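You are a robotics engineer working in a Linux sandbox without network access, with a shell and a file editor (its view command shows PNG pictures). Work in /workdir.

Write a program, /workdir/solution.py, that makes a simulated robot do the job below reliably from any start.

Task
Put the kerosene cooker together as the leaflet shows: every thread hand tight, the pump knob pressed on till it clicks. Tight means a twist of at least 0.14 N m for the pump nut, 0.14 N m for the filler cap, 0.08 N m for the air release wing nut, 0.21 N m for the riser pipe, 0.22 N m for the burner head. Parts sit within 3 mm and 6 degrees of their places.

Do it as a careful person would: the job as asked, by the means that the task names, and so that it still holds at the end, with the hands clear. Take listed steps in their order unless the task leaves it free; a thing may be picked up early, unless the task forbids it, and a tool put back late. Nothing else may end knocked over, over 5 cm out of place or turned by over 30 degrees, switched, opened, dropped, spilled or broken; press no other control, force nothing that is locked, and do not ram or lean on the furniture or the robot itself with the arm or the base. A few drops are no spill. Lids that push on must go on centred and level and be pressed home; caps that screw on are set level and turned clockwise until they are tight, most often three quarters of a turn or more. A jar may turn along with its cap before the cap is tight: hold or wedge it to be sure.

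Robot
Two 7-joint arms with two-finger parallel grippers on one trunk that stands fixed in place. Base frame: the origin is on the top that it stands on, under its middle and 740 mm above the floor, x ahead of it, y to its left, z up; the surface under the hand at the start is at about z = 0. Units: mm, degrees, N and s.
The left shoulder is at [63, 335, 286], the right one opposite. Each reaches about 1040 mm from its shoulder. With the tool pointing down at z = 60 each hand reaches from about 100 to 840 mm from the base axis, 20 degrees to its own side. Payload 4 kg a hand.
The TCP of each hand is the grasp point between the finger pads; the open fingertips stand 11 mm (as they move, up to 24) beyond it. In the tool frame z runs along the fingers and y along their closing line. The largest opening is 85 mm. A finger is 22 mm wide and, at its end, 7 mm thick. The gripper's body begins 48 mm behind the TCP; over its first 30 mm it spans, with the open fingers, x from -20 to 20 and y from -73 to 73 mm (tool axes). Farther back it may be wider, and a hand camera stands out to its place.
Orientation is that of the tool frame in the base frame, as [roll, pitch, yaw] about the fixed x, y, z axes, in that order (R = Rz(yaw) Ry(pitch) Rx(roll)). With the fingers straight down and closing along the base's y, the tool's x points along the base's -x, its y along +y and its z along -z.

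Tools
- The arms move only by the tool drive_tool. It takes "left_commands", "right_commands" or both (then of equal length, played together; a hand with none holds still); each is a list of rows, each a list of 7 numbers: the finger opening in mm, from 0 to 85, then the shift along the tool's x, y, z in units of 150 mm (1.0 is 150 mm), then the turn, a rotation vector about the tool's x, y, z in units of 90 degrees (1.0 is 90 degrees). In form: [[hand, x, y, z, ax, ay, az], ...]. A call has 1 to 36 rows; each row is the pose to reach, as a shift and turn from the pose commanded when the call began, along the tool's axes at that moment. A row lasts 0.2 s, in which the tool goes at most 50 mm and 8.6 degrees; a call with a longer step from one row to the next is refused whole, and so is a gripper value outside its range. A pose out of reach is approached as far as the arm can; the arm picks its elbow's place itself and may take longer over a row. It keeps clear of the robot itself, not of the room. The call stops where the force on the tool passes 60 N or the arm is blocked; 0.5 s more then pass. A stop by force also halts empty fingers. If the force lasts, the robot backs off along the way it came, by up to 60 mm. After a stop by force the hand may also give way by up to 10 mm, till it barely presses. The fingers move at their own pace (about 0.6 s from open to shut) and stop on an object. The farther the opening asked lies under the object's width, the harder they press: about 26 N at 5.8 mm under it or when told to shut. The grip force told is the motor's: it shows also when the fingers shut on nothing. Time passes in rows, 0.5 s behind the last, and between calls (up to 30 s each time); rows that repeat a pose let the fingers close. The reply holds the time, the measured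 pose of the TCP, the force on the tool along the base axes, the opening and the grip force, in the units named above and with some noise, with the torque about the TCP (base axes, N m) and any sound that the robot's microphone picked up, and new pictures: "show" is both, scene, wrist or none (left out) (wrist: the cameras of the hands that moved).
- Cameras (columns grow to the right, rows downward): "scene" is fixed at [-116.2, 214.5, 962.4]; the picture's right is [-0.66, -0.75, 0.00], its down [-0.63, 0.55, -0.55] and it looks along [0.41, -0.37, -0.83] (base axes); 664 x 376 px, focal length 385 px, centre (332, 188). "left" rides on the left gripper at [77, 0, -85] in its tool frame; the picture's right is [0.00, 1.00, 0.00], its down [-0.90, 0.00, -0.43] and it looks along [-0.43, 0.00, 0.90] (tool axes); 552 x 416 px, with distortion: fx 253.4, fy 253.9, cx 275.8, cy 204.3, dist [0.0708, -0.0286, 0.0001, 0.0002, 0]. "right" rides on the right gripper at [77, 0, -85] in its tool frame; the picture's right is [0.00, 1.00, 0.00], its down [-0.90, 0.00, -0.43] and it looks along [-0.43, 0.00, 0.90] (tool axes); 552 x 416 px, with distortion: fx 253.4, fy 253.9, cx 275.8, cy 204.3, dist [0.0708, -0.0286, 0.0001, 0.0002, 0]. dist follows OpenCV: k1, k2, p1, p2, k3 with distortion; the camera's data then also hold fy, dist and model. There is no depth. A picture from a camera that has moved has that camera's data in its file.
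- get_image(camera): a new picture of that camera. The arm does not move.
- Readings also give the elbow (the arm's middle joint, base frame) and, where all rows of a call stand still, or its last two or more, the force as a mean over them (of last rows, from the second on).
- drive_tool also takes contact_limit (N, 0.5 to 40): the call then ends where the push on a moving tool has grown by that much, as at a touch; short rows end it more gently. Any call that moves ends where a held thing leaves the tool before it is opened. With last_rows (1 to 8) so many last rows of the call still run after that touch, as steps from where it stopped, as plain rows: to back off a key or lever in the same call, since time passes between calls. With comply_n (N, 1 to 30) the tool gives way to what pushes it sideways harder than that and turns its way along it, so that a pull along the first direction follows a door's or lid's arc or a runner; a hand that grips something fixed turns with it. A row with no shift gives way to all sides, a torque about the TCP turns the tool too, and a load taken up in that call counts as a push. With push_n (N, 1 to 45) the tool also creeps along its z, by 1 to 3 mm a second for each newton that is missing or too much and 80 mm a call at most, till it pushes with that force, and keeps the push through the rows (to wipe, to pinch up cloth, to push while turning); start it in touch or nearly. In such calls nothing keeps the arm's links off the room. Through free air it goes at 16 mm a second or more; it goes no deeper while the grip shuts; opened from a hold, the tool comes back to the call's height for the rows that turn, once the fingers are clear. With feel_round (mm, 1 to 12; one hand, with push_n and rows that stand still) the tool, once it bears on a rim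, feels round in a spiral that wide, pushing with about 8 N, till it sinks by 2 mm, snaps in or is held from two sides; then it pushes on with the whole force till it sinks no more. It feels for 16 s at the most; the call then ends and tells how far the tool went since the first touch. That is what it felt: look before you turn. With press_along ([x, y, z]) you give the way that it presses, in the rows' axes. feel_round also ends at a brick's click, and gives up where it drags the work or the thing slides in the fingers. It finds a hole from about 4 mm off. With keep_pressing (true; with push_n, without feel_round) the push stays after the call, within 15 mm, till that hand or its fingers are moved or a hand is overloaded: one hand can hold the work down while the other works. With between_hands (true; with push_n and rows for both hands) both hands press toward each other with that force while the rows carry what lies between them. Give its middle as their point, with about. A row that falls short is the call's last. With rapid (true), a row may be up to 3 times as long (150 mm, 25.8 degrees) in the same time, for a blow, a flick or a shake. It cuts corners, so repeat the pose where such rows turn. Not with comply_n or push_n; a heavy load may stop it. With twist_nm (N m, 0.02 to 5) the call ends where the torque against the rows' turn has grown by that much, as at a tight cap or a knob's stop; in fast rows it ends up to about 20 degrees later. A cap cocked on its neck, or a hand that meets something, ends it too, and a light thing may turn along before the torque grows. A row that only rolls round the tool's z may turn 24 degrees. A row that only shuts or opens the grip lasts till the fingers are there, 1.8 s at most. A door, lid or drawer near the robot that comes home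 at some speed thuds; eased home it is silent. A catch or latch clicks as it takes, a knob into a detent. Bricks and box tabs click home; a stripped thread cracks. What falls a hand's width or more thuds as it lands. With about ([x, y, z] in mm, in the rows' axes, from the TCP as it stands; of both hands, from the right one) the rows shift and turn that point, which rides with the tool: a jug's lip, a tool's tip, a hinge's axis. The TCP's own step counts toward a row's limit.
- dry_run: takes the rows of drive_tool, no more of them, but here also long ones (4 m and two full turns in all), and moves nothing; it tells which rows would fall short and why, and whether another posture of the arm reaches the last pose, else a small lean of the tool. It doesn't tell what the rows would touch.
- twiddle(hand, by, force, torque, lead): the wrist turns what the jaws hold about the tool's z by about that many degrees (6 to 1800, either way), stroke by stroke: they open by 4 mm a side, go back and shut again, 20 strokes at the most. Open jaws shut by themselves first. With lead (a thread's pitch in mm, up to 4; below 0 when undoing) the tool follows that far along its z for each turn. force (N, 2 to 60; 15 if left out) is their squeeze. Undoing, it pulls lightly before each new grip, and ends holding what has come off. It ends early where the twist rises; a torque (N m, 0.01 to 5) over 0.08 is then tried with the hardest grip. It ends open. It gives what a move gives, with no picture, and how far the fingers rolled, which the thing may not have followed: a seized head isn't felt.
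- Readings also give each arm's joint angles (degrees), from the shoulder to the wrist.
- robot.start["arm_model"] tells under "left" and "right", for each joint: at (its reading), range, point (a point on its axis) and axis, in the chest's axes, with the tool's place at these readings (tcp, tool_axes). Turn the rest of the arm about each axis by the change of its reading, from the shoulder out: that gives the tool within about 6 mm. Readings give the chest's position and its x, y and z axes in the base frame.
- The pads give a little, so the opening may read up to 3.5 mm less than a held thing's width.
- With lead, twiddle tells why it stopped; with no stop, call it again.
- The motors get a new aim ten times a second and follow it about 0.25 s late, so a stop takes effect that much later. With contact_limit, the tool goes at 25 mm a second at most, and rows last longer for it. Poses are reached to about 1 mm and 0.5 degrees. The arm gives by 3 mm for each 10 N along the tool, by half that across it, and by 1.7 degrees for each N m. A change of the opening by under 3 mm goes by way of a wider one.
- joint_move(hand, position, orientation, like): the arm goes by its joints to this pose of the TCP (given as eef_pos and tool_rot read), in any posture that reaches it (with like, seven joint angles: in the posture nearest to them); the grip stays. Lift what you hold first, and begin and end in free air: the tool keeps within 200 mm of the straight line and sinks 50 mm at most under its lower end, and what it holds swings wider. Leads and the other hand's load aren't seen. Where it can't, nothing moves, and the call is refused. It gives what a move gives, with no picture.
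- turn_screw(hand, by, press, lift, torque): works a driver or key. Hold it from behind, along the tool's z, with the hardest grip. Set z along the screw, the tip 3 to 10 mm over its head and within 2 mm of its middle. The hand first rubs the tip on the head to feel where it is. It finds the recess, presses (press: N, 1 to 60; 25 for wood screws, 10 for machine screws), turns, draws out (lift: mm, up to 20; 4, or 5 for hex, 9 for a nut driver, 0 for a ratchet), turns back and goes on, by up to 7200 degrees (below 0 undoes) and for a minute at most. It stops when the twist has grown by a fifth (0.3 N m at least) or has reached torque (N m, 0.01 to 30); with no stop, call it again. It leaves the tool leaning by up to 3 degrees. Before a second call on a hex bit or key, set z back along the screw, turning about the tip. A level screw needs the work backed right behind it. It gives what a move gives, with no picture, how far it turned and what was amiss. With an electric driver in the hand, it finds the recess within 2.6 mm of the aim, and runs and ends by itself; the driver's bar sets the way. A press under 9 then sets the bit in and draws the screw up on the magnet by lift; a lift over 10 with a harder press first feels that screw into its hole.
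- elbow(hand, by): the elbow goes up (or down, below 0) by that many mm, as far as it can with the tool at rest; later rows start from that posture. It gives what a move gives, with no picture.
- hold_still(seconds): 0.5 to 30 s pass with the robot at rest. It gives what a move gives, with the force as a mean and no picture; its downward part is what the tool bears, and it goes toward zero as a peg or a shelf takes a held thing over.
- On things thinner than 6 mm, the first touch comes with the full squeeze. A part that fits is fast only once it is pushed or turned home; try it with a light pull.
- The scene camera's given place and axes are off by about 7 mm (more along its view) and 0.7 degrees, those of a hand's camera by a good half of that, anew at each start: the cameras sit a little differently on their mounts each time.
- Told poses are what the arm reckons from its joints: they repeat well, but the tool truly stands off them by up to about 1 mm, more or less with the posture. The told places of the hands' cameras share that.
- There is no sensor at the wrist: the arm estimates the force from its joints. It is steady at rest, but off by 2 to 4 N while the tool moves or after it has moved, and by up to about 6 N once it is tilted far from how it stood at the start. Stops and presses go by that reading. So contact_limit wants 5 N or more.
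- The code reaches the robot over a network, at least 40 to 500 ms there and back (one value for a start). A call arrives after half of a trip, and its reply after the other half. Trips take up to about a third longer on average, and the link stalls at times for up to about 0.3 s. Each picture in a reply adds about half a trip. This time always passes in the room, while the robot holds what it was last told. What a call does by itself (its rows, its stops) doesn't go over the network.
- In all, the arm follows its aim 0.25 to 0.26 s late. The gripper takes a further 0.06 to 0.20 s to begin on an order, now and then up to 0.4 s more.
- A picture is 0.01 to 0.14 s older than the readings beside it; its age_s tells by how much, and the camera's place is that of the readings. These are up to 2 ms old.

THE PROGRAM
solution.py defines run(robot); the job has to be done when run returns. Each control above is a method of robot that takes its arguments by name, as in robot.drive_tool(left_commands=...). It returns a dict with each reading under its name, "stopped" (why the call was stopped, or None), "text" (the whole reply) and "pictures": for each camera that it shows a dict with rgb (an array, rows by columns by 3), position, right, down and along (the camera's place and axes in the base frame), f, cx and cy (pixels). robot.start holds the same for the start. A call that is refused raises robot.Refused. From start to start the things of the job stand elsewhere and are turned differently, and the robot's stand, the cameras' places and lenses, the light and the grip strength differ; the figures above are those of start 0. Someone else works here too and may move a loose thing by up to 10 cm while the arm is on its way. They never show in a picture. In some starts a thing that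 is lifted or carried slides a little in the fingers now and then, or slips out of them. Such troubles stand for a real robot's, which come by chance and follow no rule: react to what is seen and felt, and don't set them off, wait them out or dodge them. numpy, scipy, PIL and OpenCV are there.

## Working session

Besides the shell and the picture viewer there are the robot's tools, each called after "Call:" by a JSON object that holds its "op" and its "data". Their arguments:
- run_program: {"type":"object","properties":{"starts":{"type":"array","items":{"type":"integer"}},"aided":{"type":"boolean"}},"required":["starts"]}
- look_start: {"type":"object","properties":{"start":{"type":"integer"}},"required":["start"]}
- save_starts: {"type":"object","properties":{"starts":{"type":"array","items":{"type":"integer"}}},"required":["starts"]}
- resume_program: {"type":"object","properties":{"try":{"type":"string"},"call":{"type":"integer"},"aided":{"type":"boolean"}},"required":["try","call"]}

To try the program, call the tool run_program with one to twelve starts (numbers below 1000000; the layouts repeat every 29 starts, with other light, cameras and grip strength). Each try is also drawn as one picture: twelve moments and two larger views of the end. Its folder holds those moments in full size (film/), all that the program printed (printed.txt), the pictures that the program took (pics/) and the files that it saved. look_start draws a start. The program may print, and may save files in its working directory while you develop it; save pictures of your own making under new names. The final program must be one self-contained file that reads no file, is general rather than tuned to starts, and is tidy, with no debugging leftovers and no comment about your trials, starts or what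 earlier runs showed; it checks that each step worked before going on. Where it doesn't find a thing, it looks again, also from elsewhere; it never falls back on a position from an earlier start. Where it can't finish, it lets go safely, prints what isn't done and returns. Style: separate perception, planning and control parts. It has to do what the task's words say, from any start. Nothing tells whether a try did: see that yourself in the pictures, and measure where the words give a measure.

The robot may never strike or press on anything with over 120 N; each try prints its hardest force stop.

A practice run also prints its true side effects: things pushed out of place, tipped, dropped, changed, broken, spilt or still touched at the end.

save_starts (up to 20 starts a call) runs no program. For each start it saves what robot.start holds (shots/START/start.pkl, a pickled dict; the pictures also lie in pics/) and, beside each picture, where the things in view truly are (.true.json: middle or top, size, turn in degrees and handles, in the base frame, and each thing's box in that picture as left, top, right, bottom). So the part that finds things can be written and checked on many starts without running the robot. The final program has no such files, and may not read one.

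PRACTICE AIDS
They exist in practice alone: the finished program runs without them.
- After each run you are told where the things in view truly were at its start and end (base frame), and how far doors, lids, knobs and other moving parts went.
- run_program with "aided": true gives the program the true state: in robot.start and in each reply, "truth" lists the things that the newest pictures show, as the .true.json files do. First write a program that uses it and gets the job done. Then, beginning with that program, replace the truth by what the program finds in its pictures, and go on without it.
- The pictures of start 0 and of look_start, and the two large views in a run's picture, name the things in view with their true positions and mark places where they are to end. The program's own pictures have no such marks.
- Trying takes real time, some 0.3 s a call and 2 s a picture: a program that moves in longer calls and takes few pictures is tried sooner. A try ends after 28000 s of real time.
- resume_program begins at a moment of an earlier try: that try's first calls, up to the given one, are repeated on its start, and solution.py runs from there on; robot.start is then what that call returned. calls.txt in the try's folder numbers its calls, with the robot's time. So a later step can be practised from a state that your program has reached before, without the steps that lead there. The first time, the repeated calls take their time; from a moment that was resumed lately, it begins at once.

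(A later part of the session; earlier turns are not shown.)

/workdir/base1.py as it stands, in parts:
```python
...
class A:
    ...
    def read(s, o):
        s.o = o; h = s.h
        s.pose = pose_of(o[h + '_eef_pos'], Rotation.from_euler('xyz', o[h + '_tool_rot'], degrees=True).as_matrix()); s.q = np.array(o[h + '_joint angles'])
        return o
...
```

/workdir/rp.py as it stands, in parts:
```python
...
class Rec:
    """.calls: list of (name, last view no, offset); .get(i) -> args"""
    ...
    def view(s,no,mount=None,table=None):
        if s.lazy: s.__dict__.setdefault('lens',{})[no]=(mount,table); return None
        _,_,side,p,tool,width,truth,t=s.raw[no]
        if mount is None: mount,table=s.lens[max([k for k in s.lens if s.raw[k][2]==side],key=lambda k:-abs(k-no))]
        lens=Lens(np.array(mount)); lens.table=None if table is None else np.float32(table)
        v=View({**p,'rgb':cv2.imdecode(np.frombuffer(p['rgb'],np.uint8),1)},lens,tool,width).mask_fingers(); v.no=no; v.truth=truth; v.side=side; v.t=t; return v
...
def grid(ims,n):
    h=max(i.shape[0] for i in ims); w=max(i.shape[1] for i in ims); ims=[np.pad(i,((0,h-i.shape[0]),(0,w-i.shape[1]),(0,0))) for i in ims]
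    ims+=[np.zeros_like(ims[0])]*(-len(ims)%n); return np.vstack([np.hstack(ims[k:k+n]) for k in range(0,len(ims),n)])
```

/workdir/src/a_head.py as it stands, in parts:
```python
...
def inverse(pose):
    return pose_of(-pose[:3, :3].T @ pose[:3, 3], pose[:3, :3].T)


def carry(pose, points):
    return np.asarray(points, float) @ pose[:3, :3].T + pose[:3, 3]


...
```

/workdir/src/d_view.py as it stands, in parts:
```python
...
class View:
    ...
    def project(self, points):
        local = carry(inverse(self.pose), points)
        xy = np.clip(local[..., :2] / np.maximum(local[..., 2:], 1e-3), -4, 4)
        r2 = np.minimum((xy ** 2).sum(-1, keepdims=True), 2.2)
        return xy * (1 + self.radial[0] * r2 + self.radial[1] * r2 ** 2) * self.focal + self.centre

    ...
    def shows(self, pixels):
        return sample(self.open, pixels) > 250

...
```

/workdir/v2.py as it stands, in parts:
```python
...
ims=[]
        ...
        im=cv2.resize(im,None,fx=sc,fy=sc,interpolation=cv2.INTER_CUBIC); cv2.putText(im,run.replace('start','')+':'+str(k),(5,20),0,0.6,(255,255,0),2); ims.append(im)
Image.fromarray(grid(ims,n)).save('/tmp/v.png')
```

```bash
cd /workdir; grep -n "==\|SETBACK\|SEARCH" runs/025_start100/log.txt | cut -c1-200
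```

```text
10:  93.6 #32 SETBACK the right arm has no free way None travel<view_from<explore<survey<run<run<<module><_
79: 340.9 #80 == fibre washer cpu 127 mem 359 02:19:00
97: 410.8 #99 == pump plunger cpu 130 mem 359 02:19:57
114: 444.7 #116 == air release wing nut cpu 132 mem 359 02:20:35
116: 444.7 #116 SETBACK there is no way to take it [ 467.5 -304.1   12.2] plan<take
117: 444.7 #116 SEARCH air release wing nut [ 467.5 -304.1   12.2]
160: 635.7 #158 SETBACK the right arm has no free way None travel<view_from<explore<search<locate
176: 770.4 #195 SETBACK the right arm has no free way None travel<view_from<explore<search<locate
177: 770.4 #195 SETBACK the right arm has no free way None travel<view_from<explore<search<locate
178: 770.4 #195 SETBACK the right arm has no free way None travel<view_from<explore<search<locate
179: 770.4 #195 SETBACK the right arm has no free way None travel<view_from<explore<search<locate
180: 770.4 #195 SETBACK the right arm has no free way None travel<view_from<explore<search<locate
182: 779.3 #197 SETBACK the right arm has no free way None travel<view_from<explore<search<locate
183: 779.3 #197 SETBACK the right arm has no free way None travel<view_from<explore<search<locate
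184: 779.3 #197 SETBACK the right arm has no free way None travel<view_from<explore<search<locate
185: 779.3 #197 SETBACK the right arm has no free way None travel<view_from<explore<search<locate
186: 779.3 #197 SETBACK the right arm has no free way None travel<view_from<explore<search<locate
187: 779.3 #197 SETBACK the right arm has no free way None travel<view_from<explore<search<locate
188: 779.3 #197 SETBACK the right arm has no free way None travel<view_from<explore<search<locate
191: 799.3 #200 SETBACK the right arm has no free way None travel<view_from<explore<search<locate
192: 799.3 #200 SETBACK the right arm has no free way None travel<view_from<explore<search<locate
193: 799.3 #200 SETBACK the right arm has no free way None travel<view_from<explore<search<locate
194: 799.3 #200 SETBACK the right arm has no free way None travel<view_from<explore<search<locate
195: 799.3 #200 SETBACK the right arm has no free way None travel<view_from<explore<search<locate
196: 799.3 #200 SETBACK the right arm has no free way None travel<view_from<explore<search<locate
197: 799.3 #200 SETBACK the right arm has no free way None travel<view_from<explore<search<locate
199: 812.5 #203 SETBACK the right arm has no free way None travel<view_from<explore<search<locate
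200: 812.5 #203 SETBACK the right arm has no free way None travel<view_from<explore<search<locate
201: 812.5 #203 SETBACK the right arm has no free way None travel<view_from<explore<search<locate
202: 812.5 #203 SETBACK the right arm has no free way None travel<view_from<explore<search<locate
203: 812.5 #203 SETBACK the right arm has no free way None travel<view_from<explore<search<locate
204: 812.5 #203 SETBACK the right arm has no free way None travel<view_from<explore<search<locate
205: 812.5 #203 SETBACK the right arm has no free way None travel<view_from<explore<search<locate
206: 812.5 #203 SETBACK the right arm has no free way None travel<view_from<explore<search<locate
207: 812.5 #203 SETBACK the right arm has no free way None travel<view_from<explore<search<locate
208: 812.5 #203 SETBACK the right arm has no free way None travel<view_from<explore<search<locate
209: 812.5 #203 SETBACK the right arm has no free way None travel<view_from<explore<search<locate
210: 812.5 #203 SETBACK the right arm has no free way None travel<view_from<explore<search<locate
211: 812.5 #203 SETBACK the right arm has no free way None travel<view_from<explore<search<locate
212: 812.5 #203 SETBACK the right arm has no free way None travel<view_from<explore<search<locate
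213: 812.5 #203 SETBACK the right arm has no free way None travel<view_from<explore<search<locate
214: 812.5 #203 SETBACK the right arm has no free way None travel<view_from<explore<search<locate
215: 812.5 #203 SETBACK the right arm has no free way None travel<view_from<explore<search<locate
216: 812.5 #203 SETBACK the right arm has no free way None travel<view_from<explore<search<locate
217: 812.5 #203 SETBACK the right arm has no free way None travel<view_from<explore<search<locate
218: 812.5 #203 SETBACK the right arm has no free way None travel<view_from<explore<search<locate
219: 812.5 #203 SETBACK the right arm has no free way None travel<view_from<explore<search<locate
223: 835.4 #206 SETBACK there is no way to take it [ 221.8 -329.1   13.6] plan<take
224: 835.4 #206 SEARCH air release wing nut [ 221.8 -329.1   13.6]
260:1097.5 #254 SETBACK the right arm has no free way None travel<view_from<explore<search<locate
261:1097.5 #254 SETBACK the right arm has no free way None travel<view_from<explore<search<locate
287:1257.6 #292 SETBACK there is no way to take it [ 221.6 -329.1   13.7] plan<take
288:1257.6 #292 SEARCH air release wing nut [ 221.6 -329.1   13.7]
310:1497.8 #334 SETBACK the right arm has no free way None travel<view_from<explore<search<locate
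311:1497.8 #334 SETBACK the right arm has no free way None travel<view_from<explore<search<locate
320:1568.8 #353 SETBACK the right arm has no free way None travel<view_from<explore<search<locate
321:1568.8 #353 SETBACK the right arm has no free way None travel<view_from<explore<search<locate
322:1568.8 #353 SETBACK the right arm has no free way None travel<view_from<explore<search<locate
324:1575.7 #355 SETBACK the right arm has no free way None travel<view_from<explore<search<locate
325:1575.7 #355 SETBACK the right arm has no free way None travel<view_from<explore<search<locate
326:1575.7 #355 SETBACK the right arm has no free way None travel<view_from<explore<search<locate
327:1575.7 #355 SETBACK the right arm has no free way None travel<view_from<explore<search<locate
328:1575.7 #355 SETBACK the right arm has no free way None travel<view_from<explore<search<locate
329:1575.7 #355 SETBACK the right arm has no free way None travel<view_from<explore<search<locate
330:1575.7 #355 SETBACK the right arm has no free way None travel<view_from<explore<search<locate
332:1590.8 #358 SETBACK the right arm has no free way None travel<view_from<explore<search<locate
333:1590.8 #358 SETBACK the right arm has no free way None travel<view_from<explore<search<locate
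334:1590.8 #358 SETBACK the right arm has no free way None travel<view_from<explore<search<locate
335:1590.8 #358 SETBACK the right arm has no free way None travel<view_from<explore<search<locate
336:1590.8 #358 SETBACK the right arm has no free way None travel<view_from<explore<search<locate
337:1590.8 #358 SETBACK the right arm has no free way None travel<view_from<explore<search<locate
338:1590.8 #358 SETBACK the right arm has no free way None travel<view_from<explore<search<locate
339:1590.8 #358 SETBACK the right arm has no free way None travel<view_from<explore<search<locate
340:1590.8 #358 SETBACK the right arm has no free way None travel<view_from<explore<search<locate
341:1590.8 #358 SETBACK the right arm has no free way None travel<view_from<explore<search<locate
342:1590.8 #358 SETBACK the right arm has no free way None travel<view_from<explore<search<locate
343:1590.8 #358 SETBACK the right arm has no free way None travel<view_from<explore<search<locate
344:1590.8 #358 SETBACK the right arm has no free way None travel<view_from<explore<search<locate
345:1590.8 #358 SETBACK the right arm has no free way None travel<view_from<explore<search<locate
346:1590.8 #358 SETBACK the right arm has no free way None travel<view_from<explore<search<locate
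347:1590.8 #358 SETBACK the right arm has no free way None travel<view_from<explore<search<locate
348:1590.8 #358 SETBACK the right arm has no free way None travel<view_from<explore<search<locate
351:1619.8 #363 SETBACK the right arm has no free way None travel<view_from<explore<search<locate
352:1619.8 #363 SETBACK the right arm has no free way None travel<view_from<explore<search<locate
353:1619.8 #363 SETBACK the right arm has no free way None travel<view_from<explore<search<locate
354:1619.8 #363 SETBACK the right arm has no free way None travel<view_from<explore<search<locate
355:1619.8 #363 SETBACK the right arm has no free way None travel<view_from<explore<search<locate
356:1619.8 #363 SETBACK the right arm has no free way None travel<view_from<explore<search<locate
357:1619.8 #363 SETBACK the right arm has no free way None travel<view_from<explore<search<locate
358:1619.8 #363 SETBACK the right arm has no free way None travel<view_from<explore<search<locate
359:1619.8 #363 SETBACK the right arm has no free way None travel<view_from<explore<search<locate
360:1619.8 #363 SETBACK the right arm has no free way None travel<view_from<explore<search<locate
361:1619.8 #363 SETBACK the right arm has no free way None travel<view_from<explore<search<locate
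362:1619.8 #363 SETBACK the right arm has no free way None travel<view_from<explore<search<locate
363:1619.8 #363 SETBACK the right arm has no free way None travel<view_from<explore<search<locate
364:1619.8 #363 SETBACK the right arm has no free way None travel<view_from<explore<search<locate
365:1619.8 #363 SETBACK the right arm has no free way None travel<view_from<explore<search<locate
366:1619.8 #363 SETBACK the right arm has no free way None travel<view_from<explore<search<locate
367:1619.8 #363 SETBACK the right arm has no free way None travel<view_from<explore<search<locate
368:1619.8 #363 SETBACK the right arm has no free way None travel<view_from<explore<search<locate
412:1864.0 #438 == filler cap cpu 392 mem 442 02:48:51
435:1973.9 #474 == pump nut cpu 395 mem 442 02:51:28
462:2120.6 #519 == pump knob cpu 399 mem 442 02:55:01
482:2168.1 #542 == riser pipe cpu 402 mem 442 02:56:05
504:2252.6 #571 SETBACK the left arm refused a move (it found no way there; nothing moved) None call<swing<follow<travel<approach<set_down
517:2297.9 #587 SETBACK the right arm refused a move (it found no way there; nothing moved) None call<swing<follow<travel<approach<set_down
567:2528.7 #678 == priming dish cpu 451 mem 442 03:05:30
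586:2573.1 #700 == burner head cpu 454 mem 442 03:06:38
619:2704.5 #755 == inner burner cap cpu 460 mem 442 03:10:30
636:2748.9 #775 == outer burner cap cpu 467 mem 442 03:11:27
653:2784.5 #793 == cooker leg cpu 471 mem 442 03:12:19
672:2826.0 #811 == cooker leg cpu 476 mem 442 03:13:21
690:2866.8 #830 == cooker leg cpu 480 mem 442 03:14:08
```

```bash
cd /workdir; grep -n "urner cap" runs/025_start103/log.txt | head -30| cut -c1-220; sed -n '/== inner/,$p' runs/025_start103/log.txt | grep -v went | cut -c1-220
```

```text
43:      urner cap q0.74 n242 [ 303.2 -522.3   19.8] t12.3 
44:      urner cap q0.37 n143 [ 159.  -292.7   15.9] t26.6
46: 249.8 #64   find_again v24 urner cap q0.68 n108 [ 303.2 -522.    19. ] t11.7 moved [-0.   0.3 -0.8]  0.5s
48: 258.3 #66   find_again v25 urner cap q0.72 n215 [ 303.  -522.1   19.5] t11.5 moved [-0.2  0.1 -0.4]  0.8s
49: 258.3 #66   scrutiny urner cap q0.74 n242 [ 303.2 -522.3   19.8] t12.3 -> urner cap q0.72 n215 [ 303.  -522.1   19.5] t11.5 2 
50: 258.3 #66   scrutiny urner cap q0.37 n143 [ 159.  -292.7   15.9] t26.6 -> urner cap q0.37 n143 [ 159.  -292.7   15.9] t26.6 0 
260:1032.2 #380 == inner burner cap cpu 102 mem 460 02:36:00
264:1056.0 #387   find_again v71 urner cap q0.28 n67 [ 158.3 -292.3   15.9] t23.3 moved [-0.7  0.3 -0. ]  0.5s
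267:1056.0 #387 SEARCH inner burner cap [ 159.  -292.7   15.9]
289:      urner cap q0.26 n211 [ 581.  -334.9   13.5] t76.2
291:1229.4 #431   find_again v89 urner cap q0.45 n87 [ 581.5 -335.7   13.5] t85.8 moved [ 0.5 -0.9 -0.1]  0.3s
293:1237.8 #433   find_again v90 urner cap q0.18 n142 [ 581.5 -335.8   13.5] t85.8 moved [ 0.5 -1.  -0.1]  0.6s
294:1237.8 #433   scrutiny urner cap q0.26 n211 [ 581.  -334.9   13.5] t76.2 -> None None 
296:      urner cap q0.26 n127 [500.6 406.4  14. ] t87.1
298:1253.9 #435   find_again v91 urner cap q0.18 n80 [510.7 411.2  13.4] t89.1 moved [10.2  4.8 -0.6]  0.5s
300:1262.3 #437   find_again v92 urner cap q0.19 n144 [499.  393.6  10.4] t0.0 moved [ -1.6 -12.8  -3.5]  1.0s
301:1262.3 #437   scrutiny urner cap q0.26 n127 [500.6 406.4  14. ] t87.1 -> None None 
1032.2 #380 == inner burner cap cpu 102 mem 460 02:36:00
1032.2 #380   plan ('L', np.float64(11.1), 'lean 42', (array([280.,  70.,   0.]), 0)) 2.8s
1056.0 #387   find_again v71 urner cap q0.28 n67 [ 158.3 -292.3   15.9] t23.3 moved [-0.7  0.3 -0. ]  0.5s
1056.0 #387   followed None None
1056.0 #387 SETBACK it isn't where it was seen [ 159.  -292.7   15.9] confirm<take
1056.0 #387 SEARCH inner burner cap [ 159.  -292.7   15.9]
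1092.8 #398   small 7.9s
1210.0 #428   small 12.1s 
      urner cap q0.26 n211 [ 581.  -334.9   13.5] t76.2
1229.4 #431   find_again v89 urner cap q0.45 n87 [ 581.5 -335.7   13.5] t85.8 moved [ 0.5 -0.9 -0.1]  0.3s
1237.8 #433   find_again v90 urner cap q0.18 n142 [ 581.5 -335.8   13.5] t85.8 moved [ 0.5 -1.  -0.1]  0.6s
1237.8 #433   scrutiny urner cap q0.26 n211 [ 581.  -334.9   13.5] t76.2 -> None None 
1237.8 #433   small 11.8s 
      urner cap q0.26 n127 [500.6 406.4  14. ] t87.1
1253.9 #435   find_again v91 urner cap q0.18 n80 [510.7 411.2  13.4] t89.1 moved [10.2  4.8 -0.6]  0.5s
1262.3 #437   find_again v92 urner cap q0.19 n144 [499.  393.6  10.4] t0.0 moved [ -1.6 -12.8  -3.5]  1.0s
1262.3 #437   scrutiny urner cap q0.26 n127 [500.6 406.4  14. ] t87.1 -> None None 
1262.3 #437   small 10.9s
1300.6 #447 SETBACK the right arm has no free way None travel<view_from<explore<search<locate
1300.6 #447 SETBACK the right arm has no free way None travel<view_from<explore<search<locate
1332.5 #454 SETBACK the right arm has no free way None travel<view_from<explore<search<locate
1332.5 #454 SETBACK the right arm has no free way None travel<view_from<explore<search<locate
1343.1 #456   small 14.5s
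1343.1 #456 END cpu 174 02:42:12
```

```bash
cd /workdir; grep -n "urner cap" runs/025_start104/log.txt | head -10| cut -c1-220; sed -n '/== inner/,$p' runs/025_start104/log.txt | grep -v went | cut -c1-220
```

```text
42:      urner cap q0.47 n212 [99.6 62.1 14.6] t0.0 
44:      urner cap q0.37 n263 [ 195.1 -153.1   14.6] t87.2
47: 255.3 #68   find_again v25 urner cap q0.72 n76 [100.5  62.7  14.6] t0.0 moved [ 1.   0.5 -0. ]  0.1s
48: 255.3 #68   scrutiny urner cap q0.47 n212 [99.6 62.1 14.6] t0.0 -> urner cap q0.72 n76 [100.5  62.7  14.6] t0.0 1 
51: 258.6 #70   find_again v26 urner cap q0.37 n116 [ 194.8 -153.4   13.3] t90.9 moved [-0.2 -0.3 -1.3]  0.6s
53: 267.3 #72   find_again v27 urner cap q0.33 n227 [ 194.8 -153.5   14.3] t88.2 moved [-0.3 -0.5 -0.4]  1.1s
55: 276.3 #74   find_again v28 urner cap q0.30 n303 [ 194.6 -153.4   13.6] t88.5 moved [-0.5 -0.3 -1.1]  1.5s
56: 276.3 #74   scrutiny urner cap q0.37 n263 [ 195.1 -153.1   14.6] t87.2 -> None None 
58:      urner cap q0.26 n263 [ 195.1 -153.1   14.6] t87.2
60: 292.1 #76   find_again v29 urner cap q0.20 n79 [ 194.5 -153.2   13.5] t87.8 moved [-0.5 -0.1 -1.2]  0.6s
1146.6 #426 == inner burner cap cpu 158 mem 516 02:38:22
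1146.6 #426 SEARCH inner burner cap None
1302.9 #463   small 10.5s
1393.9 #483   small 13.4s
1393.9 #483   plan ('R', np.float64(12.1), 'lean 75', (array([ 495.2, -109.1,   18.6]), 90)) 7.8s
1432.1 #487   find_again v108 urner cap q0.39 n321 [ 197.2 -153.6   13.4] t95.3 moved [-0.1  0.   0.6]  2.4s
1432.1 #487   followed urner cap q0.39 n321 [ 197.2 -153.6   13.4] t95.3 4
1436.7 #489   find_again v109 urner cap q0.48 n311 [ 197.3 -153.7   13.8] t95.3 moved [ 0.1 -0.1  0.4]  2.2s
1436.7 #489   followed urner cap q0.48 n311 [ 197.3 -153.7   13.8] t95.3 4
1441.5 #490   probe 10 False left 1.0 part  [-1.3, 0.0, 0.9]
1444.8 #492   lifted 26.3 42.8 [-8.5  0.  20.2]
1455.9 #496   find_in_hand v110 q0.76 n58 d[-1.1  0.   4.8] r[0.  5.1 0. ] at [ 490.8 -101.9   60.6]  0.2s
1459.1 #498   probe 6 False left 1.0 part [ 495.5 -107.9   11.6] [1.1, 0.2, 0.6]
1462.1 #500   plan ('L', np.float64(10.5), 'lean 42', (array([500., -30.,   0.]), 0)) 2.1s
1478.3 #505   find_again v111 urner cap q0.10 n64 [487.8 -87.7  10.5] t0.0 moved [-2.2 12.3 -8.1]  0.4s
1478.3 #505   followed None None
1478.3 #505 SETBACK it isn't where it was seen [ 490.  -100.    18.6] confirm<take
1478.3 #505 SEARCH inner burner cap [ 490.  -100.    18.6]
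1499.5 #512   small 2.9s
1547.3 #522   small 7.0s
1679.4 #554   small 10.1s
1768.9 #575   small 12.6s
1768.9 #575   plan ('R', np.float64(13.3), 'lean 75', (array([ 495.2, -109.1,   18.6]), 90)) 9.7s
1805.8 #578   find_again v139 urner cap q0.19 n373 [ 194.6 -153.4   13.6] t88.2 moved [-0.  0.  0.]  1.7s
1805.8 #578   find_again v139 urner cap q0.02 n69 [ 188.3 -142.7   13.4] t88.6 moved [-6.3 10.7 -0.1]  0.4s
1805.8 #578   followed None None
1805.8 #578 SETBACK it isn't where it was seen [ 194.6 -153.4   13.6] confirm<take
1805.8 #578 SEARCH inner burner cap [ 194.6 -153.4   13.6]
1821.0 #583   small 3.4s
1876.9 #595   small 5.7s 
      urner cap q0.26 n212 [484.2 -99.3  17.5] t88.0
1895.4 #598   find_again v147 urner cap q0.26 n122 [497.3 -90.7  16.4] t90.5 moved [13.   8.7 -1.1]  0.4s
1903.6 #600   find_again v148 urner cap q0.14 n186 [497.8 -93.5  13.2] t89.5 moved [13.6  5.8 -4.3]  1.1s
1903.6 #600   scrutiny urner cap q0.26 n212 [484.2 -99.3  17.5] t88.0 -> None None 
1903.6 #600   small 7.5s
2069.0 #632   small 12.4s
2158.4 #650   small 14.3s
2181.4 #651 END cpu 306 02:55:21
```

```bash
cd /workdir; sed -n '/== cooker leg/,$p' runs/025_start108/log.txt | cut -c1-200
```

```text
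1098.0 #417 == cooker leg cpu 132 mem 460 02:38:52
1098.0 #417   plan ('L', np.float64(1.7), 'lean 0', None) 0.6s
1102.4 #418   went right [ 272.1 -117.7  335. ] 1 tres 0.0 [ 42.  -1.  -3. 103.   0.  78.   0.]
1104.9 #419   went left [638.8 248.3 305.2] 1 tres 0.0 [ 7. 40. -2. 49.  1. 91.  6.]
1107.2 #421   find_again v83 ooker leg q0.64 n108 [638.7 248.3 105.5] t0.0 moved [-0.2  0.2 -0. ]  0.1s
1107.2 #421   followed ooker leg q0.64 n108 [638.7 248.3 105.5] t0.0 1
1109.9 #423   find_again v84 ooker leg q0.77 n232 [638.3 248.6 105.5] t0.1 moved [-0.4  0.2 -0. ]  0.1s
1109.9 #423   followed ooker leg q0.77 n232 [638.3 248.6 105.5] t0.1 2
1113.0 #424   probe 10 False left 1.0 part  [0.3, 0.9, -0.9]
1116.8 #426 STOPPED left stopped in row 9 (left hand): the held thing left the tool; the commanded pose is now the measured one [638.6 248.  315.7] [1.1, -0.2, 3.5]
1118.2 #427 SETBACK it slipped out of the fingers [637.7 248.2 183.1] call<drive<glide<lift<take
1118.2 #427 SEARCH cooker leg [637.7 248.2 183.1]
1120.4 #428   went left [637.7 248.2 210. ] 1 tres 0.0 [ 8. 42.  1. 63. -0. 75.  0.]
1132.0 #432   went left [637.7 248.2 210. ] 2 tres 0.0 [  8.  42.  -0.  63.   0.  75. 120.]
1133.0 #433   large od holder q0.74 n446 [690.8 253.5  20. ] t0.0 0.4s
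1133.0 #433   rods ['ooker leg q0.66 n268 [638.1 248.3 105.5] t0.1', 'ooker leg q0.56 n265 [690.4 253.7 105.4] t0.2', 'ooker leg q0.55 n111 [742.8 258.7 105.5] t0.1', 'ooker leg q0.45 n93 [794.  263.1
1133.0 #433   stray ooker leg q0.60 n149 [759.3 277.6 121.1] t20.0 2.3s
1141.1 #435   went left [698.2 282.2 264.9] 2 tres 0.0 [  4.  51.  -1.  35.   0.  94. 120.]
1142.0 #436   find_again v87 ooker leg q0.17 n89 [759.6 274.5 121.5] t19.4 moved [ 0.2 -3.1  0.4]  0.1s
1149.3 #437   went left [698.2 282.2 264.9] 1 tres 0.0 [ 5. 51.  2. 35. -2. 94.  1.]
1150.3 #438   stray ooker leg q0.13 n43 [871.5 288.9  81. ] t53.9 1.1s
1150.3 #438   find_again v88 ooker leg q0.10 n258 [757.3 276.2 122.1] t19.4 moved [-2.  -1.4  1. ]  1.2s
1150.3 #438   scrutiny ooker leg q0.60 n149 [759.3 277.6 121.1] t20.0 -> None None 
1150.3 #438   plan ('L', np.float64(3.0), 'lean 0', None) 2.3s
1161.4 #439   went left [638.  248.1 305.2] 1 tres 0.0 [  8.  40.  -1.  50.   1.  91. 127.]
1164.0 #441   find_again v89 ooker leg q0.51 n109 [638.2 248.9 105.5] t0.1 moved [ 0.1  0.5 -0. ]  0.1s
1164.0 #441   followed ooker leg q0.66 n109 [638.2 248.9 105.5] t0.1 1
1166.8 #443   find_again v90 ooker leg q0.62 n235 [638.4 248.8 105.5] t0.2 moved [ 0.2 -0.1 -0. ]  0.1s
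1166.8 #443   followed ooker leg q0.66 n235 [638.4 248.8 105.5] t0.2 2
1170.0 #444   probe 10 False left 0.9 part  [1.2, -1.2, -0.4]
1174.5 #446   lifted 12.0 31.7 [ -0.4  -0.  179.1]
1177.6 #447   went right [ 360.  -329.8  335. ] 1 tres 0.0 [ 19.  -2.  19. 103.   0.  78.  -0.]
1186.7 #449   went left [394.6  45.8 279.2] 2 tres 0.0 [40. 19. -0. 88.  0. 72.  4.]
1187.6 #450   find_in_hand v91 q0.83 n133 d[ 0.   0.1 -0.2] r[-0.  0. -0.] at [393.9  46.3 199.7]  0.3s
1187.6 #450   find_cooker v91 q0.66 n686 d[0.9 0.7 0.1] at [478.8  95.9   0.1] 165.2  0.4s
1190.9 #452   find_in_hand v92 q0.82 n133 d[ 0. -0.  0.] r[ 0.  0. -0.] at [395.2  46.6 181.5]  0.2s
1190.9 #452   find_cooker v92 q0.66 n722 d[ 0.  -0.1 -0. ] at [478.8  95.9   0.1] 165.2  0.4s
1198.9 #454   probe 6 True left 6.8 part [395.4  47.   30.2] [-2.9, -1.5, 0.1]
1202.5 #457   find_cooker v93 q0.64 n734 d[-0.2  0.   0. ] at [478.6  95.9   0.1] 165.2  0.4s
1202.5 #457   find_on_cooker v93 ooker leg q0.70 n119 [394.6  46.7 129.3] t0.2 d[-0.2 -0.  -0.3]  0.1s
1202.5 #457 == cooker leg cpu 144 mem 460 02:41:09
1202.5 #457   plan ('L', np.float64(2.0), 'lean 8', None) 1.8s
1210.1 #459   went left [673.  253.1 305.3] 2 tres 0.0 [ 8. 39. -0. 52.  2. 82. -8.]
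1212.9 #461   find_again v94 ooker leg q0.52 n107 [690.3 253.7 105.4] t0.1 moved [-0.1 -0.1 -0. ]  0.1s
1212.9 #461   followed ooker leg q0.56 n107 [690.3 253.7 105.4] t0.1 1
1215.7 #463   find_again v95 ooker leg q0.65 n233 [690.3 253.5 105.4] t0.3 moved [-0.  -0.2 -0. ]  0.1s
1215.7 #463   followed ooker leg q0.65 n233 [690.3 253.5 105.4] t0.3 2
1218.5 #464   probe 10 False left 0.7 part  [-2.1, 1.5, -0.4]
1223.2 #466   lifted 12.0 32.8 [-24.8  -0.  179.1]
1226.6 #467   went left [527.1  12.2 280.9] 1 tres 0.0 [34. 30. -1. 71.  1. 71. -5.]
1227.6 #468   find_in_hand v96 q0.77 n125 d[ 0.  -0.   0.7] r[0. 0. 0.] at [527.2  12.2 198.6]  0.3s
1227.6 #468   find_cooker v96 q0.72 n260 d[ 0.2 -0.5 -0.1] at [478.8  95.4   0. ] 165.4  0.4s
1230.9 #470   find_in_hand v97 q0.78 n126 d[ 0.  -0.   0.1] r[0. 0. 0.] at [528.3  12.4 182. ]  0.3s
1230.9 #470   find_cooker v97 q0.75 n245 d[ 0.1 -0.3 -0. ] at [478.9  95.1   0. ] 165.5  0.4s
1239.3 #472   probe 6 True left 5.9 part [529.    9.6  29.3] [1.2, 0.4, 1.5]
1242.9 #475   find_cooker v98 q0.74 n261 d[-0.1  0.5  0. ] at [478.8  95.6   0. ] 165.1  0.2s
1242.9 #475   find_on_cooker v98 ooker leg q0.58 n117 [527.5  11.8 129.4] t0.0 d[ 0.1  0.1 -0.1]  0.1s
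1242.9 #475 == cooker leg cpu 149 mem 460 02:42:19
1242.9 #475   plan ('L', np.float64(2.8), 'lean 16', None) 1.3s
1249.1 #477   went left [707.2 258.5 302.6] 2 tres 0.0 [ 8. 37.  2. 57.  1. 70. -7.]
1251.3 #479   find_again v99 ooker leg q0.59 n107 [741.9 258.7 105.5] t0.7 moved [-1.   0.1 -0. ]  0.1s
1251.3 #479   followed ooker leg q0.59 n107 [741.9 258.7 105.5] t0.7 1
1254.6 #481   find_again v100 ooker leg q0.68 n232 [742.4 258.7 105.5] t0.3 moved [ 0.6 -0.  -0. ]  0.1s
1254.6 #481   followed ooker leg q0.68 n232 [742.4 258.7 105.5] t0.3 2
1257.8 #482   probe 10 False left 0.7 part  [-0.4, -2.4, 1.2]
1262.5 #484   lifted 12.0 32.7 [-48.5  -0.  174.8]
1266.5 #485 HEARD thud
1266.5 #485 STOPPED left stopped (left hand): the held thing left the tool; the commanded pose is now the measured one [582.8 148.  293.2] [-1.1, -0.3, -0.1]
1267.7 #486 SETBACK it slipped out of the fingers [727.1 249.8 388.4] call<swing<follow<travel<approach<align<insert<mou
1267.7 #486 SEARCH cooker leg [727.1 249.8 388.4]
1270.9 #487   went left [695.4 253.6 210. ] 1 tres 0.0 [ 7. 51.  0. 45. -0. 84.  0.]
1280.6 #490   went left [695.4 253.6 210. ] 1 tres 0.0 [   7.   51.    2.   45.   -1.   84. -119.]
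1281.6 #491   large od holder q0.81 n521 [690.8 253.4  20. ] t0.0 0.4s
1281.6 #491   rods ['ooker leg q0.48 n138 [794.4 263.7 105.5] t0.1']
1281.6 #491   stray ooker leg q0.44 n148 [665.6  71.5   9.6] t88.8 2.6s
1287.2 #492   went left [648.5  78.8 130. ] 1 tres 0.0 [  23.   54.   -0.   54.    0.   72. -120.]
1288.2 #493   find_again v103 ooker leg q0.54 n192 [664.1  71.5   5.8] t89.3 moved [-1.4 -0.  -3.8]  0.1s
1295.5 #494   went left [648.5  78.8 130. ] 1 tres 0.0 [23. 54. -0. 54.  0. 72. -0.]
1296.5 #495   stray ooker leg q0.60 n351 [672.8  81.8   6. ] t90.0 4.8s
1296.5 #495   find_again v104 ooker leg q0.60 n351 [672.8  81.8   6. ] t90.0 moved [ 7.2 10.3 -3.6]  5.1s
1296.5 #495   scrutiny ooker leg q0.44 n148 [665.6  71.5   9.6] t88.8 -> ooker leg q0.60 n351 [672.8  81.8   6. ] t90.0 2 
1296.5 #495   plan ('L', np.float64(18.2), 'lean 90', (array([440. , 220.5,   6. ]), 90)) 9.6s
1316.0 #496   went left [694.5 107.4 147.2] 1 tres 0.0 [ 20.  59.   2.  39.  -2.  82. -68.]
1318.7 #498   find_again v105 ooker leg q0.59 n508 [672.8  81.8   6. ] t90.1 moved [ 0.   0.1 -0. ]  0.3s
1318.7 #498   followed ooker leg q0.60 n508 [672.8  81.8   6. ] t90.1 3
1321.7 #500   find_again v106 ooker leg q0.60 n688 [672.8  81.9   6. ] t90.1 moved [0. 0. 0.]  0.3s
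1321.7 #500   followed ooker leg q0.60 n688 [672.8  81.9   6. ] t90.1 4
1324.9 #501   probe 10 False left 0.6 part  [-0.3, 0.0, -0.3]
1328.8 #503 HEARD thud
1328.8 #503 STOPPED left stopped in row 9 (left hand): the held thing left the tool; the commanded pose is now the measured one [695.2 107.3 170.4] [-1.4, -0.9, 2.3]
1330.0 #504 SETBACK it slipped out of the fingers [692.9 107.2  25.7] call<drive<glide<lift<take
1335.1 #506   went left [562.7 144.3 299. ] 1 tres 0.0 [  21.   32.    2.   64.   -1.   84. -119.]
1337.6 #508   find_cooker v107 q0.69 n796 d[-0.2 -0.1  0. ] at [478.7  95.5   0.1] 165.2  0.5s
1337.6 #508   find_on_cooker v107 ooker leg q0.18 n109 [562.3 144.  129.6] t0.1 d[-0.3 -0.   0. ]  0.1s
1345.4 #509   went left [562.7 144.3 299. ] 1 tres 0.0 [19. 32. -2. 64.  1. 84. -1.]
1346.4 #510   find_cooker v108 q0.69 n649 d[ 0.   0.2 -0. ] at [478.7  95.7   0. ] 165.2  0.5s
1346.4 #510   find_on_cooker v108 ooker leg q0.17 n220 [562.  144.2 129.7] t0.3 d[-0.2 -0.   0.1]  0.2s
1354.4 #511   went left [562.7 144.3 299. ] 1 tres 0.0 [ 20.  32.   0.  64.  -0.  84. 120.]
1355.4 #512   find_cooker v109 q0.68 n620 d[0.1 0.3 0. ] at [478.7  96.    0.1] 165.2  0.4s
1355.4 #512   find_on_cooker v109 ooker leg q0.16 n331 [562.2 144.2 129.6] t0.3 d[-0.3  0.   0. ]  0.2s
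1355.4 #512 SEARCH cooker leg [692.9 107.2  25.7]
1358.8 #513   went left [663.6 117.5 210. ] 1 tres 0.0 [ 19.  51.   0.  44.  -0.  85. 120.]
1366.9 #515   went left [663.6 117.5 210. ] 1 tres 0.0 [19. 51.  0. 45. -0. 84.  0.]
1367.9 #516   large od holder q0.76 n524 [690.8 253.6  20. ] t0.0 0.4s
1367.9 #516   rods ['ooker leg q0.48 n138 [794.4 263.7 105.5] t0.1']
1367.9 #516   stray ooker leg q0.68 n248 [617.8 152.4   6. ] t90.0 1.7s
1372.6 #517   went left [617.8 152.4 130. ] 1 tres 0.0 [18. 46.  0. 70. -0. 64.  0.]
1373.7 #518   find_again v112 ooker leg q0.59 n163 [620.2 150.9   6. ] t90.0 moved [ 2.4 -1.5  0. ]  0.1s
1380.9 #519   went left [617.8 152.4 130. ] 1 tres 0.0 [ 17.  46.  -1.  70.   1.  64. 120.]
1382.0 #520   find_again v113 ooker leg q0.68 n329 [617.8 151.6   6. ] t90.0 moved [-0.1 -0.8 -0. ]  0.2s
1382.0 #520   scrutiny ooker leg q0.68 n248 [617.8 152.4   6. ] t90.0 -> ooker leg q0.68 n329 [617.8 151.6   6. ] t90.0 2 
1382.0 #520   plan ('L', np.float64(15.3), 'lean 90', (array([440. , 419.5,   6. ]), 90)) 2.9s
1395.7 #521   went left [617.5 151.2 147.2] 1 tres 0.0 [ 18.  45.   0.  69.  -0.  66. -66.]
1398.2 #523   find_again v114 ooker leg q0.70 n472 [618.6 152.6   6. ] t90.1 moved [ 0.8  1.  -0. ]  0.3s
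1398.2 #523   followed ooker leg q0.70 n472 [618.6 152.6   6. ] t90.1 3
1401.4 #525   find_again v115 ooker leg q0.71 n647 [618.7 152.7   6. ] t90.1 moved [0.1 0.1 0.1]  0.4s
1401.4 #525   followed ooker leg q0.71 n647 [618.7 152.7   6. ] t90.1 4
1404.6 #526   probe 10 False left 0.5 part  [-1.1, 0.9, 1.8]
1409.4 #528   lifted 12.0 31.3 [-99.    0.   21.1]
1418.1 #529   went left [440.  320.5  72.1] 1 tres 0.0 [  1.  31.  -1. 117.   1.  32.  88.]
1419.1 #530   find_in_hand v116 q0.16 n127 d[ 0.   0.  -0.1] r[-0.  0.  0.] at [440.4 319.5  51.1]  0.3s
1422.7 #532   probe 6 True left 7.4 part [439.9 420.    6. ] [0.8, -0.5, 1.4]
1425.4 #534   plan ('L', np.float64(13.5), 'lean 90', (array([742.5, 258.7,   6. ]), 0)) 1.6s
1428.4 #535   went left [440.  320.5 147.2] 1 tres 0.0 [ -2.  22.  -3. 113.   1.  46.  88.]
1430.8 #537   find_again v117 ooker leg q0.69 n156 [439.9 319.9   6. ] t90.0 moved [-0.1 -0.1  0. ]  0.1s
1430.8 #537   followed ooker leg q1.00 n156 [439.9 319.9   6. ] t90.0 1
1433.4 #539   find_again v118 ooker leg q0.67 n347 [439.9 319.9   6. ] t90.2 moved [ 0.  0. -0.]  0.2s
1433.4 #539   followed ooker leg q1.00 n347 [439.9 319.9   6. ] t90.2 2
1436.5 #540   probe 10 False left 0.2 part  [-2.2, -1.1, 2.1]
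1440.1 #542   lifted 11.5 31.7 [-99.    0.   20.9]
1462.5 #546 STOPPED left stopped in row 6 (left hand): the arm was blocked (forearm on something outside); the commanded pose is now the measured one [736.6 237.7 204.1] [-1.7, -1.9, 0.0]
1462.5 #546 SETBACK the left hand met something None glide<follow<travel<approach<set_down
1480.3 #550   went left [439.9 320.4  72. ] 4 tres 0.0 [  1.  30.  -1. 118.   1.  32.  88.]
1481.2 #551   find_in_hand v119 q0.71 n132 d[ 0.  -0.   5.9] r[-0. -0.  0.] at [439.5 319.9  45.1]  0.3s
1485.3 #553   probe 6 True left 2.2 part [441.9 419.4   1. ] [-0.6, -0.9, 0.8]
1488.6 #555   plan ('L', np.float64(13.9), 'lean 90', (array([440. , 419.5,   6. ]), 90)) 6.7s
1496.9 #556   went left [439.9 320.  147.2] 1 tres 0.0 [ -0.  22.  -3. 112.   2.  46.  87.]
1499.1 #558   find_again v120 ooker leg q0.71 n154 [440.4 322.2   6. ] t90.2 moved [0.5 2.3 0. ]  0.1s
1499.1 #558   followed ooker leg q1.00 n154 [440.4 322.2   6. ] t90.2 1
1501.6 #560   find_again v121 ooker leg q0.67 n345 [440.4 322.    6. ] t90.3 moved [-0.  -0.2 -0. ]  0.1s
1501.6 #560   followed ooker leg q1.00 n345 [440.4 322.    6. ] t90.3 2
1504.7 #561   probe 10 False left 0.5 part  [-1.4, -1.4, 1.6]
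1508.0 #563   lifted 11.5 31.5 [-98.5   0.   20.9]
1509.0 #564   went left [440.  321.   71.9] 1 tres 0.0 [ -0.  30.  -2. 118.   2.  32.  87.]
1510.0 #565   find_in_hand v122 q0.78 n127 d[ 0.1 -0.1  4. ] r[-0.   0.   0.1] at [440.  320.3  46.5]  0.2s
1513.9 #567   probe 6 True left 3.4 part [439.8 419.3   2.6] [-0.5, -0.2, 2.0]
1516.9 #569   plan ('L', np.float64(15.9), 'lean 90', (array([742.5, 258.7,   6. ]), 0)) 1.8s
1520.2 #570   went left [440.  320.5 147.2] 1 tres 0.0 [ -2.  22.  -4. 112.   2.  46.  86.]
1522.4 #572   find_again v123 ooker leg q0.71 n156 [440.3 320.1   6. ] t90.0 moved [0.3 0.1 0. ]  0.1s
1522.4 #572   followed ooker leg q1.00 n156 [440.3 320.1   6. ] t90.0 1
1525.1 #574   find_again v124 ooker leg q0.69 n347 [440.4 320.3   6. ] t90.2 moved [0.1 0.2 0. ]  0.1s
1525.1 #574   followed ooker leg q1.00 n347 [440.4 320.3   6. ] t90.2 2
1528.2 #575   probe 10 False left 0.5 part  [-1.0, 0.1, 0.2]
1531.4 #577   lifted 11.5 31.8 [-99.    0.   21.6]
1543.3 #579   went left [721.7 264.3 150. ] 2 tres 0.0 [ -3.  65.  -1. 118.  17. -93.   2.]
1544.3 #580   find_in_hand v125 q0.69 n125 d[ 0.  -0.   0.1] r[-0.  0.  0.] at [742.2 258.7 150.2]  0.2s
1549.4 #582   probe 6 True left 21.0 part [742.9 258.6  19.7] [0.6, -0.2, 2.6]
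1551.9 #584   plan ('R', np.float64(7.9), 'lean 50', None) 4.1s
1571.3 #588   went left [349.8 407.8 335. ] 4 tres 0.0 [-11.  -2.   4. 103.   0.  78.   0.]
1579.9 #590   went right [653.8 207.5 262.1] 2 tres 0.0 [ 46.  43.  -3.  72.  43.  22. 130.]
1582.2 #592   find_again v126 ooker leg q0.45 n121 [739.3 261.4 105.4] t2.1 moved [-3.2  2.7 -0.1]  0.1s
1582.2 #592   followed ooker leg q0.45 n121 [739.3 261.4 105.4] t2.1 1
1584.9 #594   find_again v127 ooker leg q0.54 n271 [743.  263.  105.4] t2.1 moved [ 3.6  1.6 -0. ]  0.1s
1584.9 #594   followed ooker leg q0.54 n271 [743.  263.  105.4] t2.1 2
1588.2 #595   probe 10 False left 1.0 part  [1.3, -0.2, 0.2]
1592.6 #597   lifted 11.5 33.8 [129.8  -0.  123.1]
1592.6 #598 SETBACK the right arm refused a move (it found no way there; nothing moved) None call<swing<follow<travel<approach<align<insert<mou
1597.0 #600   went right [733.5 260.5 229.6] 2 tres 0.0 [ 45.  60.  -2.  42.  28.  33. 149.]
1598.0 #601   find_in_hand v128 q0.77 n156 d[1.1 0.5 0.9] r[-0.1 -0.   0.1] at [742.7 262.6 149.2]  0.3s
1604.7 #603   probe 6 False left 5.5 part [743.3 259.4   4.4] [-0.3, 0.5, 4.6]
1611.3 #606   probe 6 True left 26.2 part [745.2 261.   25.7] [2.7, 0.5, 1.0]
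1617.4 #609   probe 6 True left 25.9 part [741.8 258.9  25.6] [2.8, 0.9, -0.2]
1623.8 #612   probe 6 True left 27.1 part [745.8 261.5  25.7] [1.3, 2.1, -1.0]
1630.0 #615   probe 6 True left 25.4 part [740.2 257.5  25. ] [1.9, 1.1, 1.4]
1631.3 #616 HEARD thud
1632.7 #617   plan ('L', np.float64(10.0), 'lean 16', None) 5.4s
1646.2 #618   went right [357.  -32.8 335. ] 1 tres 0.0 [45. 15.  0. 84.  0. 81.  0.]
1654.7 #619   went left [711.  286.8 301.7] 1 tres 0.0 [   0.   38.    2.   55.  -12.   73. -149.]
1657.0 #621   find_again v129 ooker leg q0.07 n107 [748.1 266.9 105. ] t5.2 moved [ 5.1  3.9 -0.3]  0.1s
1657.0 #621   followed None None
1657.0 #621 SETBACK it isn't where it was seen [743.  263.  105.4] confirm<take
1657.0 #621 SEARCH cooker leg [743.  263.  105.4]
1659.7 #622   went left [696.9 267.5 210. ] 1 tres 0.0 [   6.   51.   -0.   44.    0.   84. -120.]
1669.3 #625   went left [696.9 267.5 210. ] 1 tres 0.0 [ 5. 51. -2. 45.  1. 84. -0.]
1670.2 #626   large od holder q0.81 n518 [690.5 253.5  20. ] t0.0 0.3s
1670.2 #626   rods ['ooker leg q0.51 n135 [794.2 263.9 105.5] t0.1']
1670.2 #626   stray ooker leg q0.72 n236 [638.  176.2   7.2] t90.4 2.7s
1675.5 #627   went right [ 272.1 -117.7  335. ] 1 tres 0.0 [ 44.  -1.  -1. 103.   0.  78.   0.]
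1677.5 #628   went left [638.  176.2 130. ] 1 tres 0.0 [15. 48. -0. 66.  0. 66.  0.]
1678.5 #629   find_again v132 ooker leg q0.39 n145 [639.1 171.    7.2] t90.4 moved [ 1.1 -5.2 -0. ]  0.1s
1685.8 #630   went left [638.  176.2 130. ] 1 tres 0.0 [  16.   48.    3.   67.   -2.   66. -118.]
1686.8 #631   find_again v133 ooker leg q0.59 n340 [638.3 175.8   6.7] t90.5 moved [ 0.3 -0.4 -0.5]  0.1s
1686.8 #631   scrutiny ooker leg q0.72 n236 [638.  176.2   7.2] t90.4 -> ooker leg q0.59 n340 [638.3 175.8   6.7] t90.5 2 
1686.8 #631   plan ('L', np.float64(16.3), 'lean 90', (array([440. , 220.5,   6. ]), 90)) 3.8s
1705.7 #632   went left [638.9 175.9 147.9] 1 tres 0.0 [ 15.  47.   0.  64.  -0.  69. 155.]
1708.2 #634   find_again v134 ooker leg q0.61 n525 [638.4 175.6   6.3] t90.3 moved [ 0.1 -0.2 -0.4]  0.3s
1708.2 #634   followed ooker leg q0.61 n525 [638.4 175.6   6.3] t90.3 3
1711.1 #636   find_again v135 ooker leg q0.63 n799 [638.4 175.6   6. ] t90.2 moved [ 0.1 -0.  -0.3]  0.3s
1711.1 #636   followed ooker leg q0.63 n799 [638.4 175.6   6. ] t90.2 4
1714.6 #637   probe 10 False left 1.2 part  [-0.8, -1.5, 1.5]
1719.4 #639   lifted 11.5 31.4 [99.4  0.  20.7]
1726.2 #641   went left [440.  319.9  71.7] 2 tres 0.0 [  2.  30.   1. 118.  -1.  32.  90.]
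1727.1 #642   find_in_hand v136 q0.90 n218 d[-0.   0.2  4. ] r[-0.  -0.   0.1] at [439.3 320.3  47.2]  0.4s
1731.3 #644   probe 6 True left 3.1 part [440.4 220.1   2.4] [-1.3, -1.1, 1.4]
1734.0 #646   plan ('L', np.float64(16.8), 'lean 90', (array([742.2, 258.6,   6. ]), 0)) 3.1s
1747.2 #647   went left [440.  319.5 147.2] 1 tres 0.0 [  2.  22.   1. 113.  -0.  45. -91.]
1749.4 #649   find_again v137 ooker leg q0.53 n158 [440.9 319.2   6. ] t90.0 moved [ 0.9 -0.8 -0. ]  0.1s
1749.4 #649   followed ooker leg q1.00 n158 [440.9 319.2   6. ] t90.0 1
1752.1 #651   find_again v138 ooker leg q0.53 n350 [440.9 319.5   5.9] t89.9 moved [ 0.   0.3 -0.1]  0.1s
1752.1 #651   followed ooker leg q1.00 n350 [440.9 319.5   5.9] t89.9 2
1755.2 #652   probe 10 False left 0.4 part  [-1.3, 0.6, -0.2]
1760.5 #654   lifted 11.5 31.0 [-98.8   0.   21.1]
1772.9 #657   went left [721.8 264.1 149.8] 3 tres 0.0 [ -2.  65.   0. 118.  17. -93.   1.]
1773.9 #658   find_in_hand v139 q0.70 n126 d[ 0.1 -0.3  0.1] r[0.  0.  0.1] at [741.6 258.7 150.6]  0.2s
1780.5 #660   probe 6 True left 7.8 part [744.1 259.1   6.9] [1.2, -1.8, 1.5]
1798.3 #666   went left [465.7 438.9 335. ] 4 tres 0.0 [-15.  15.   1.  84.  -0.  81.   0.]
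1798.3 #666 END cpu 227 02:53:10
```

```bash
cd /workdir; cat v2.py; cat > v3.py <<'EOF'
# python v3.py RUN x,y,z nos(optional) -> crops around a 3D point
import sys
exec(open('rp.py').read())
R=Rec(sys.argv[1]); p=np.array(eval(sys.argv[2]),float); ims=[]
nos=eval(sys.argv[3]) if len(sys.argv)>3 else sorted(R.raw)
half=float(sys.argv[4]) if len(sys.argv)>4 else 45
for no in nos:
    v=R.view(no); loc=carry(inverse(v.pose),p)
    px=v.project(p[None])[0]
    if loc[2]<30 or not v.shows(px[None])[0] or np.linalg.norm(loc)>520: continue
    r=max(12,half*v.focal[0]/loc[2]); s=240/(2*r)
    raw=cv2.imdecode(np.frombuffer(R.raw[no][3]['rgb'],np.uint8),1)
    im=cv2.warpAffine(raw,np.array([[s,0,120-s*px[0]],[0,s,120-s*px[1]]]),(240,240),flags=cv2.INTER_CUBIC)[...,::-1].copy()
    cv2.putText(im,f'{no} {v.side[0]} {np.linalg.norm(loc):.0f}',(2,12),0,0.45,(0,255,255),1); ims.append(im)
print(len(ims)); cv2.imwrite('/tmp/v.png',grid(ims[:30],6))
EOF
python v3.py 025_start104 196,-153,13 "range(0,110)"
```

```text
import sys
from PIL import Image
exec(open('rp.py').read())
ims=[]
x0,y0,x1,y1=map(int,sys.argv[1].split(',')); sc=float(sys.argv[2]); n=int(sys.argv[3])
for a in sys.argv[4:]:
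    run,nos=a.split(':'); R=Rec(run)
    for k in map(int,nos.split(',')):
        p=R.raw[k][3]; im=cv2.imdecode(np.frombuffer(p['rgb'],np.uint8),1)[y0:y1,x0:x1]
        im=cv2.resize(im,None,fx=sc,fy=sc,interpolation=cv2.INTER_CUBIC); cv2.putText(im,run.replace('start','')+':'+str(k),(5,20),0,0.6,(255,255,0),2); ims.append(im)
Image.fromarray(grid(ims,n)).save('/tmp/v.png')
50
```

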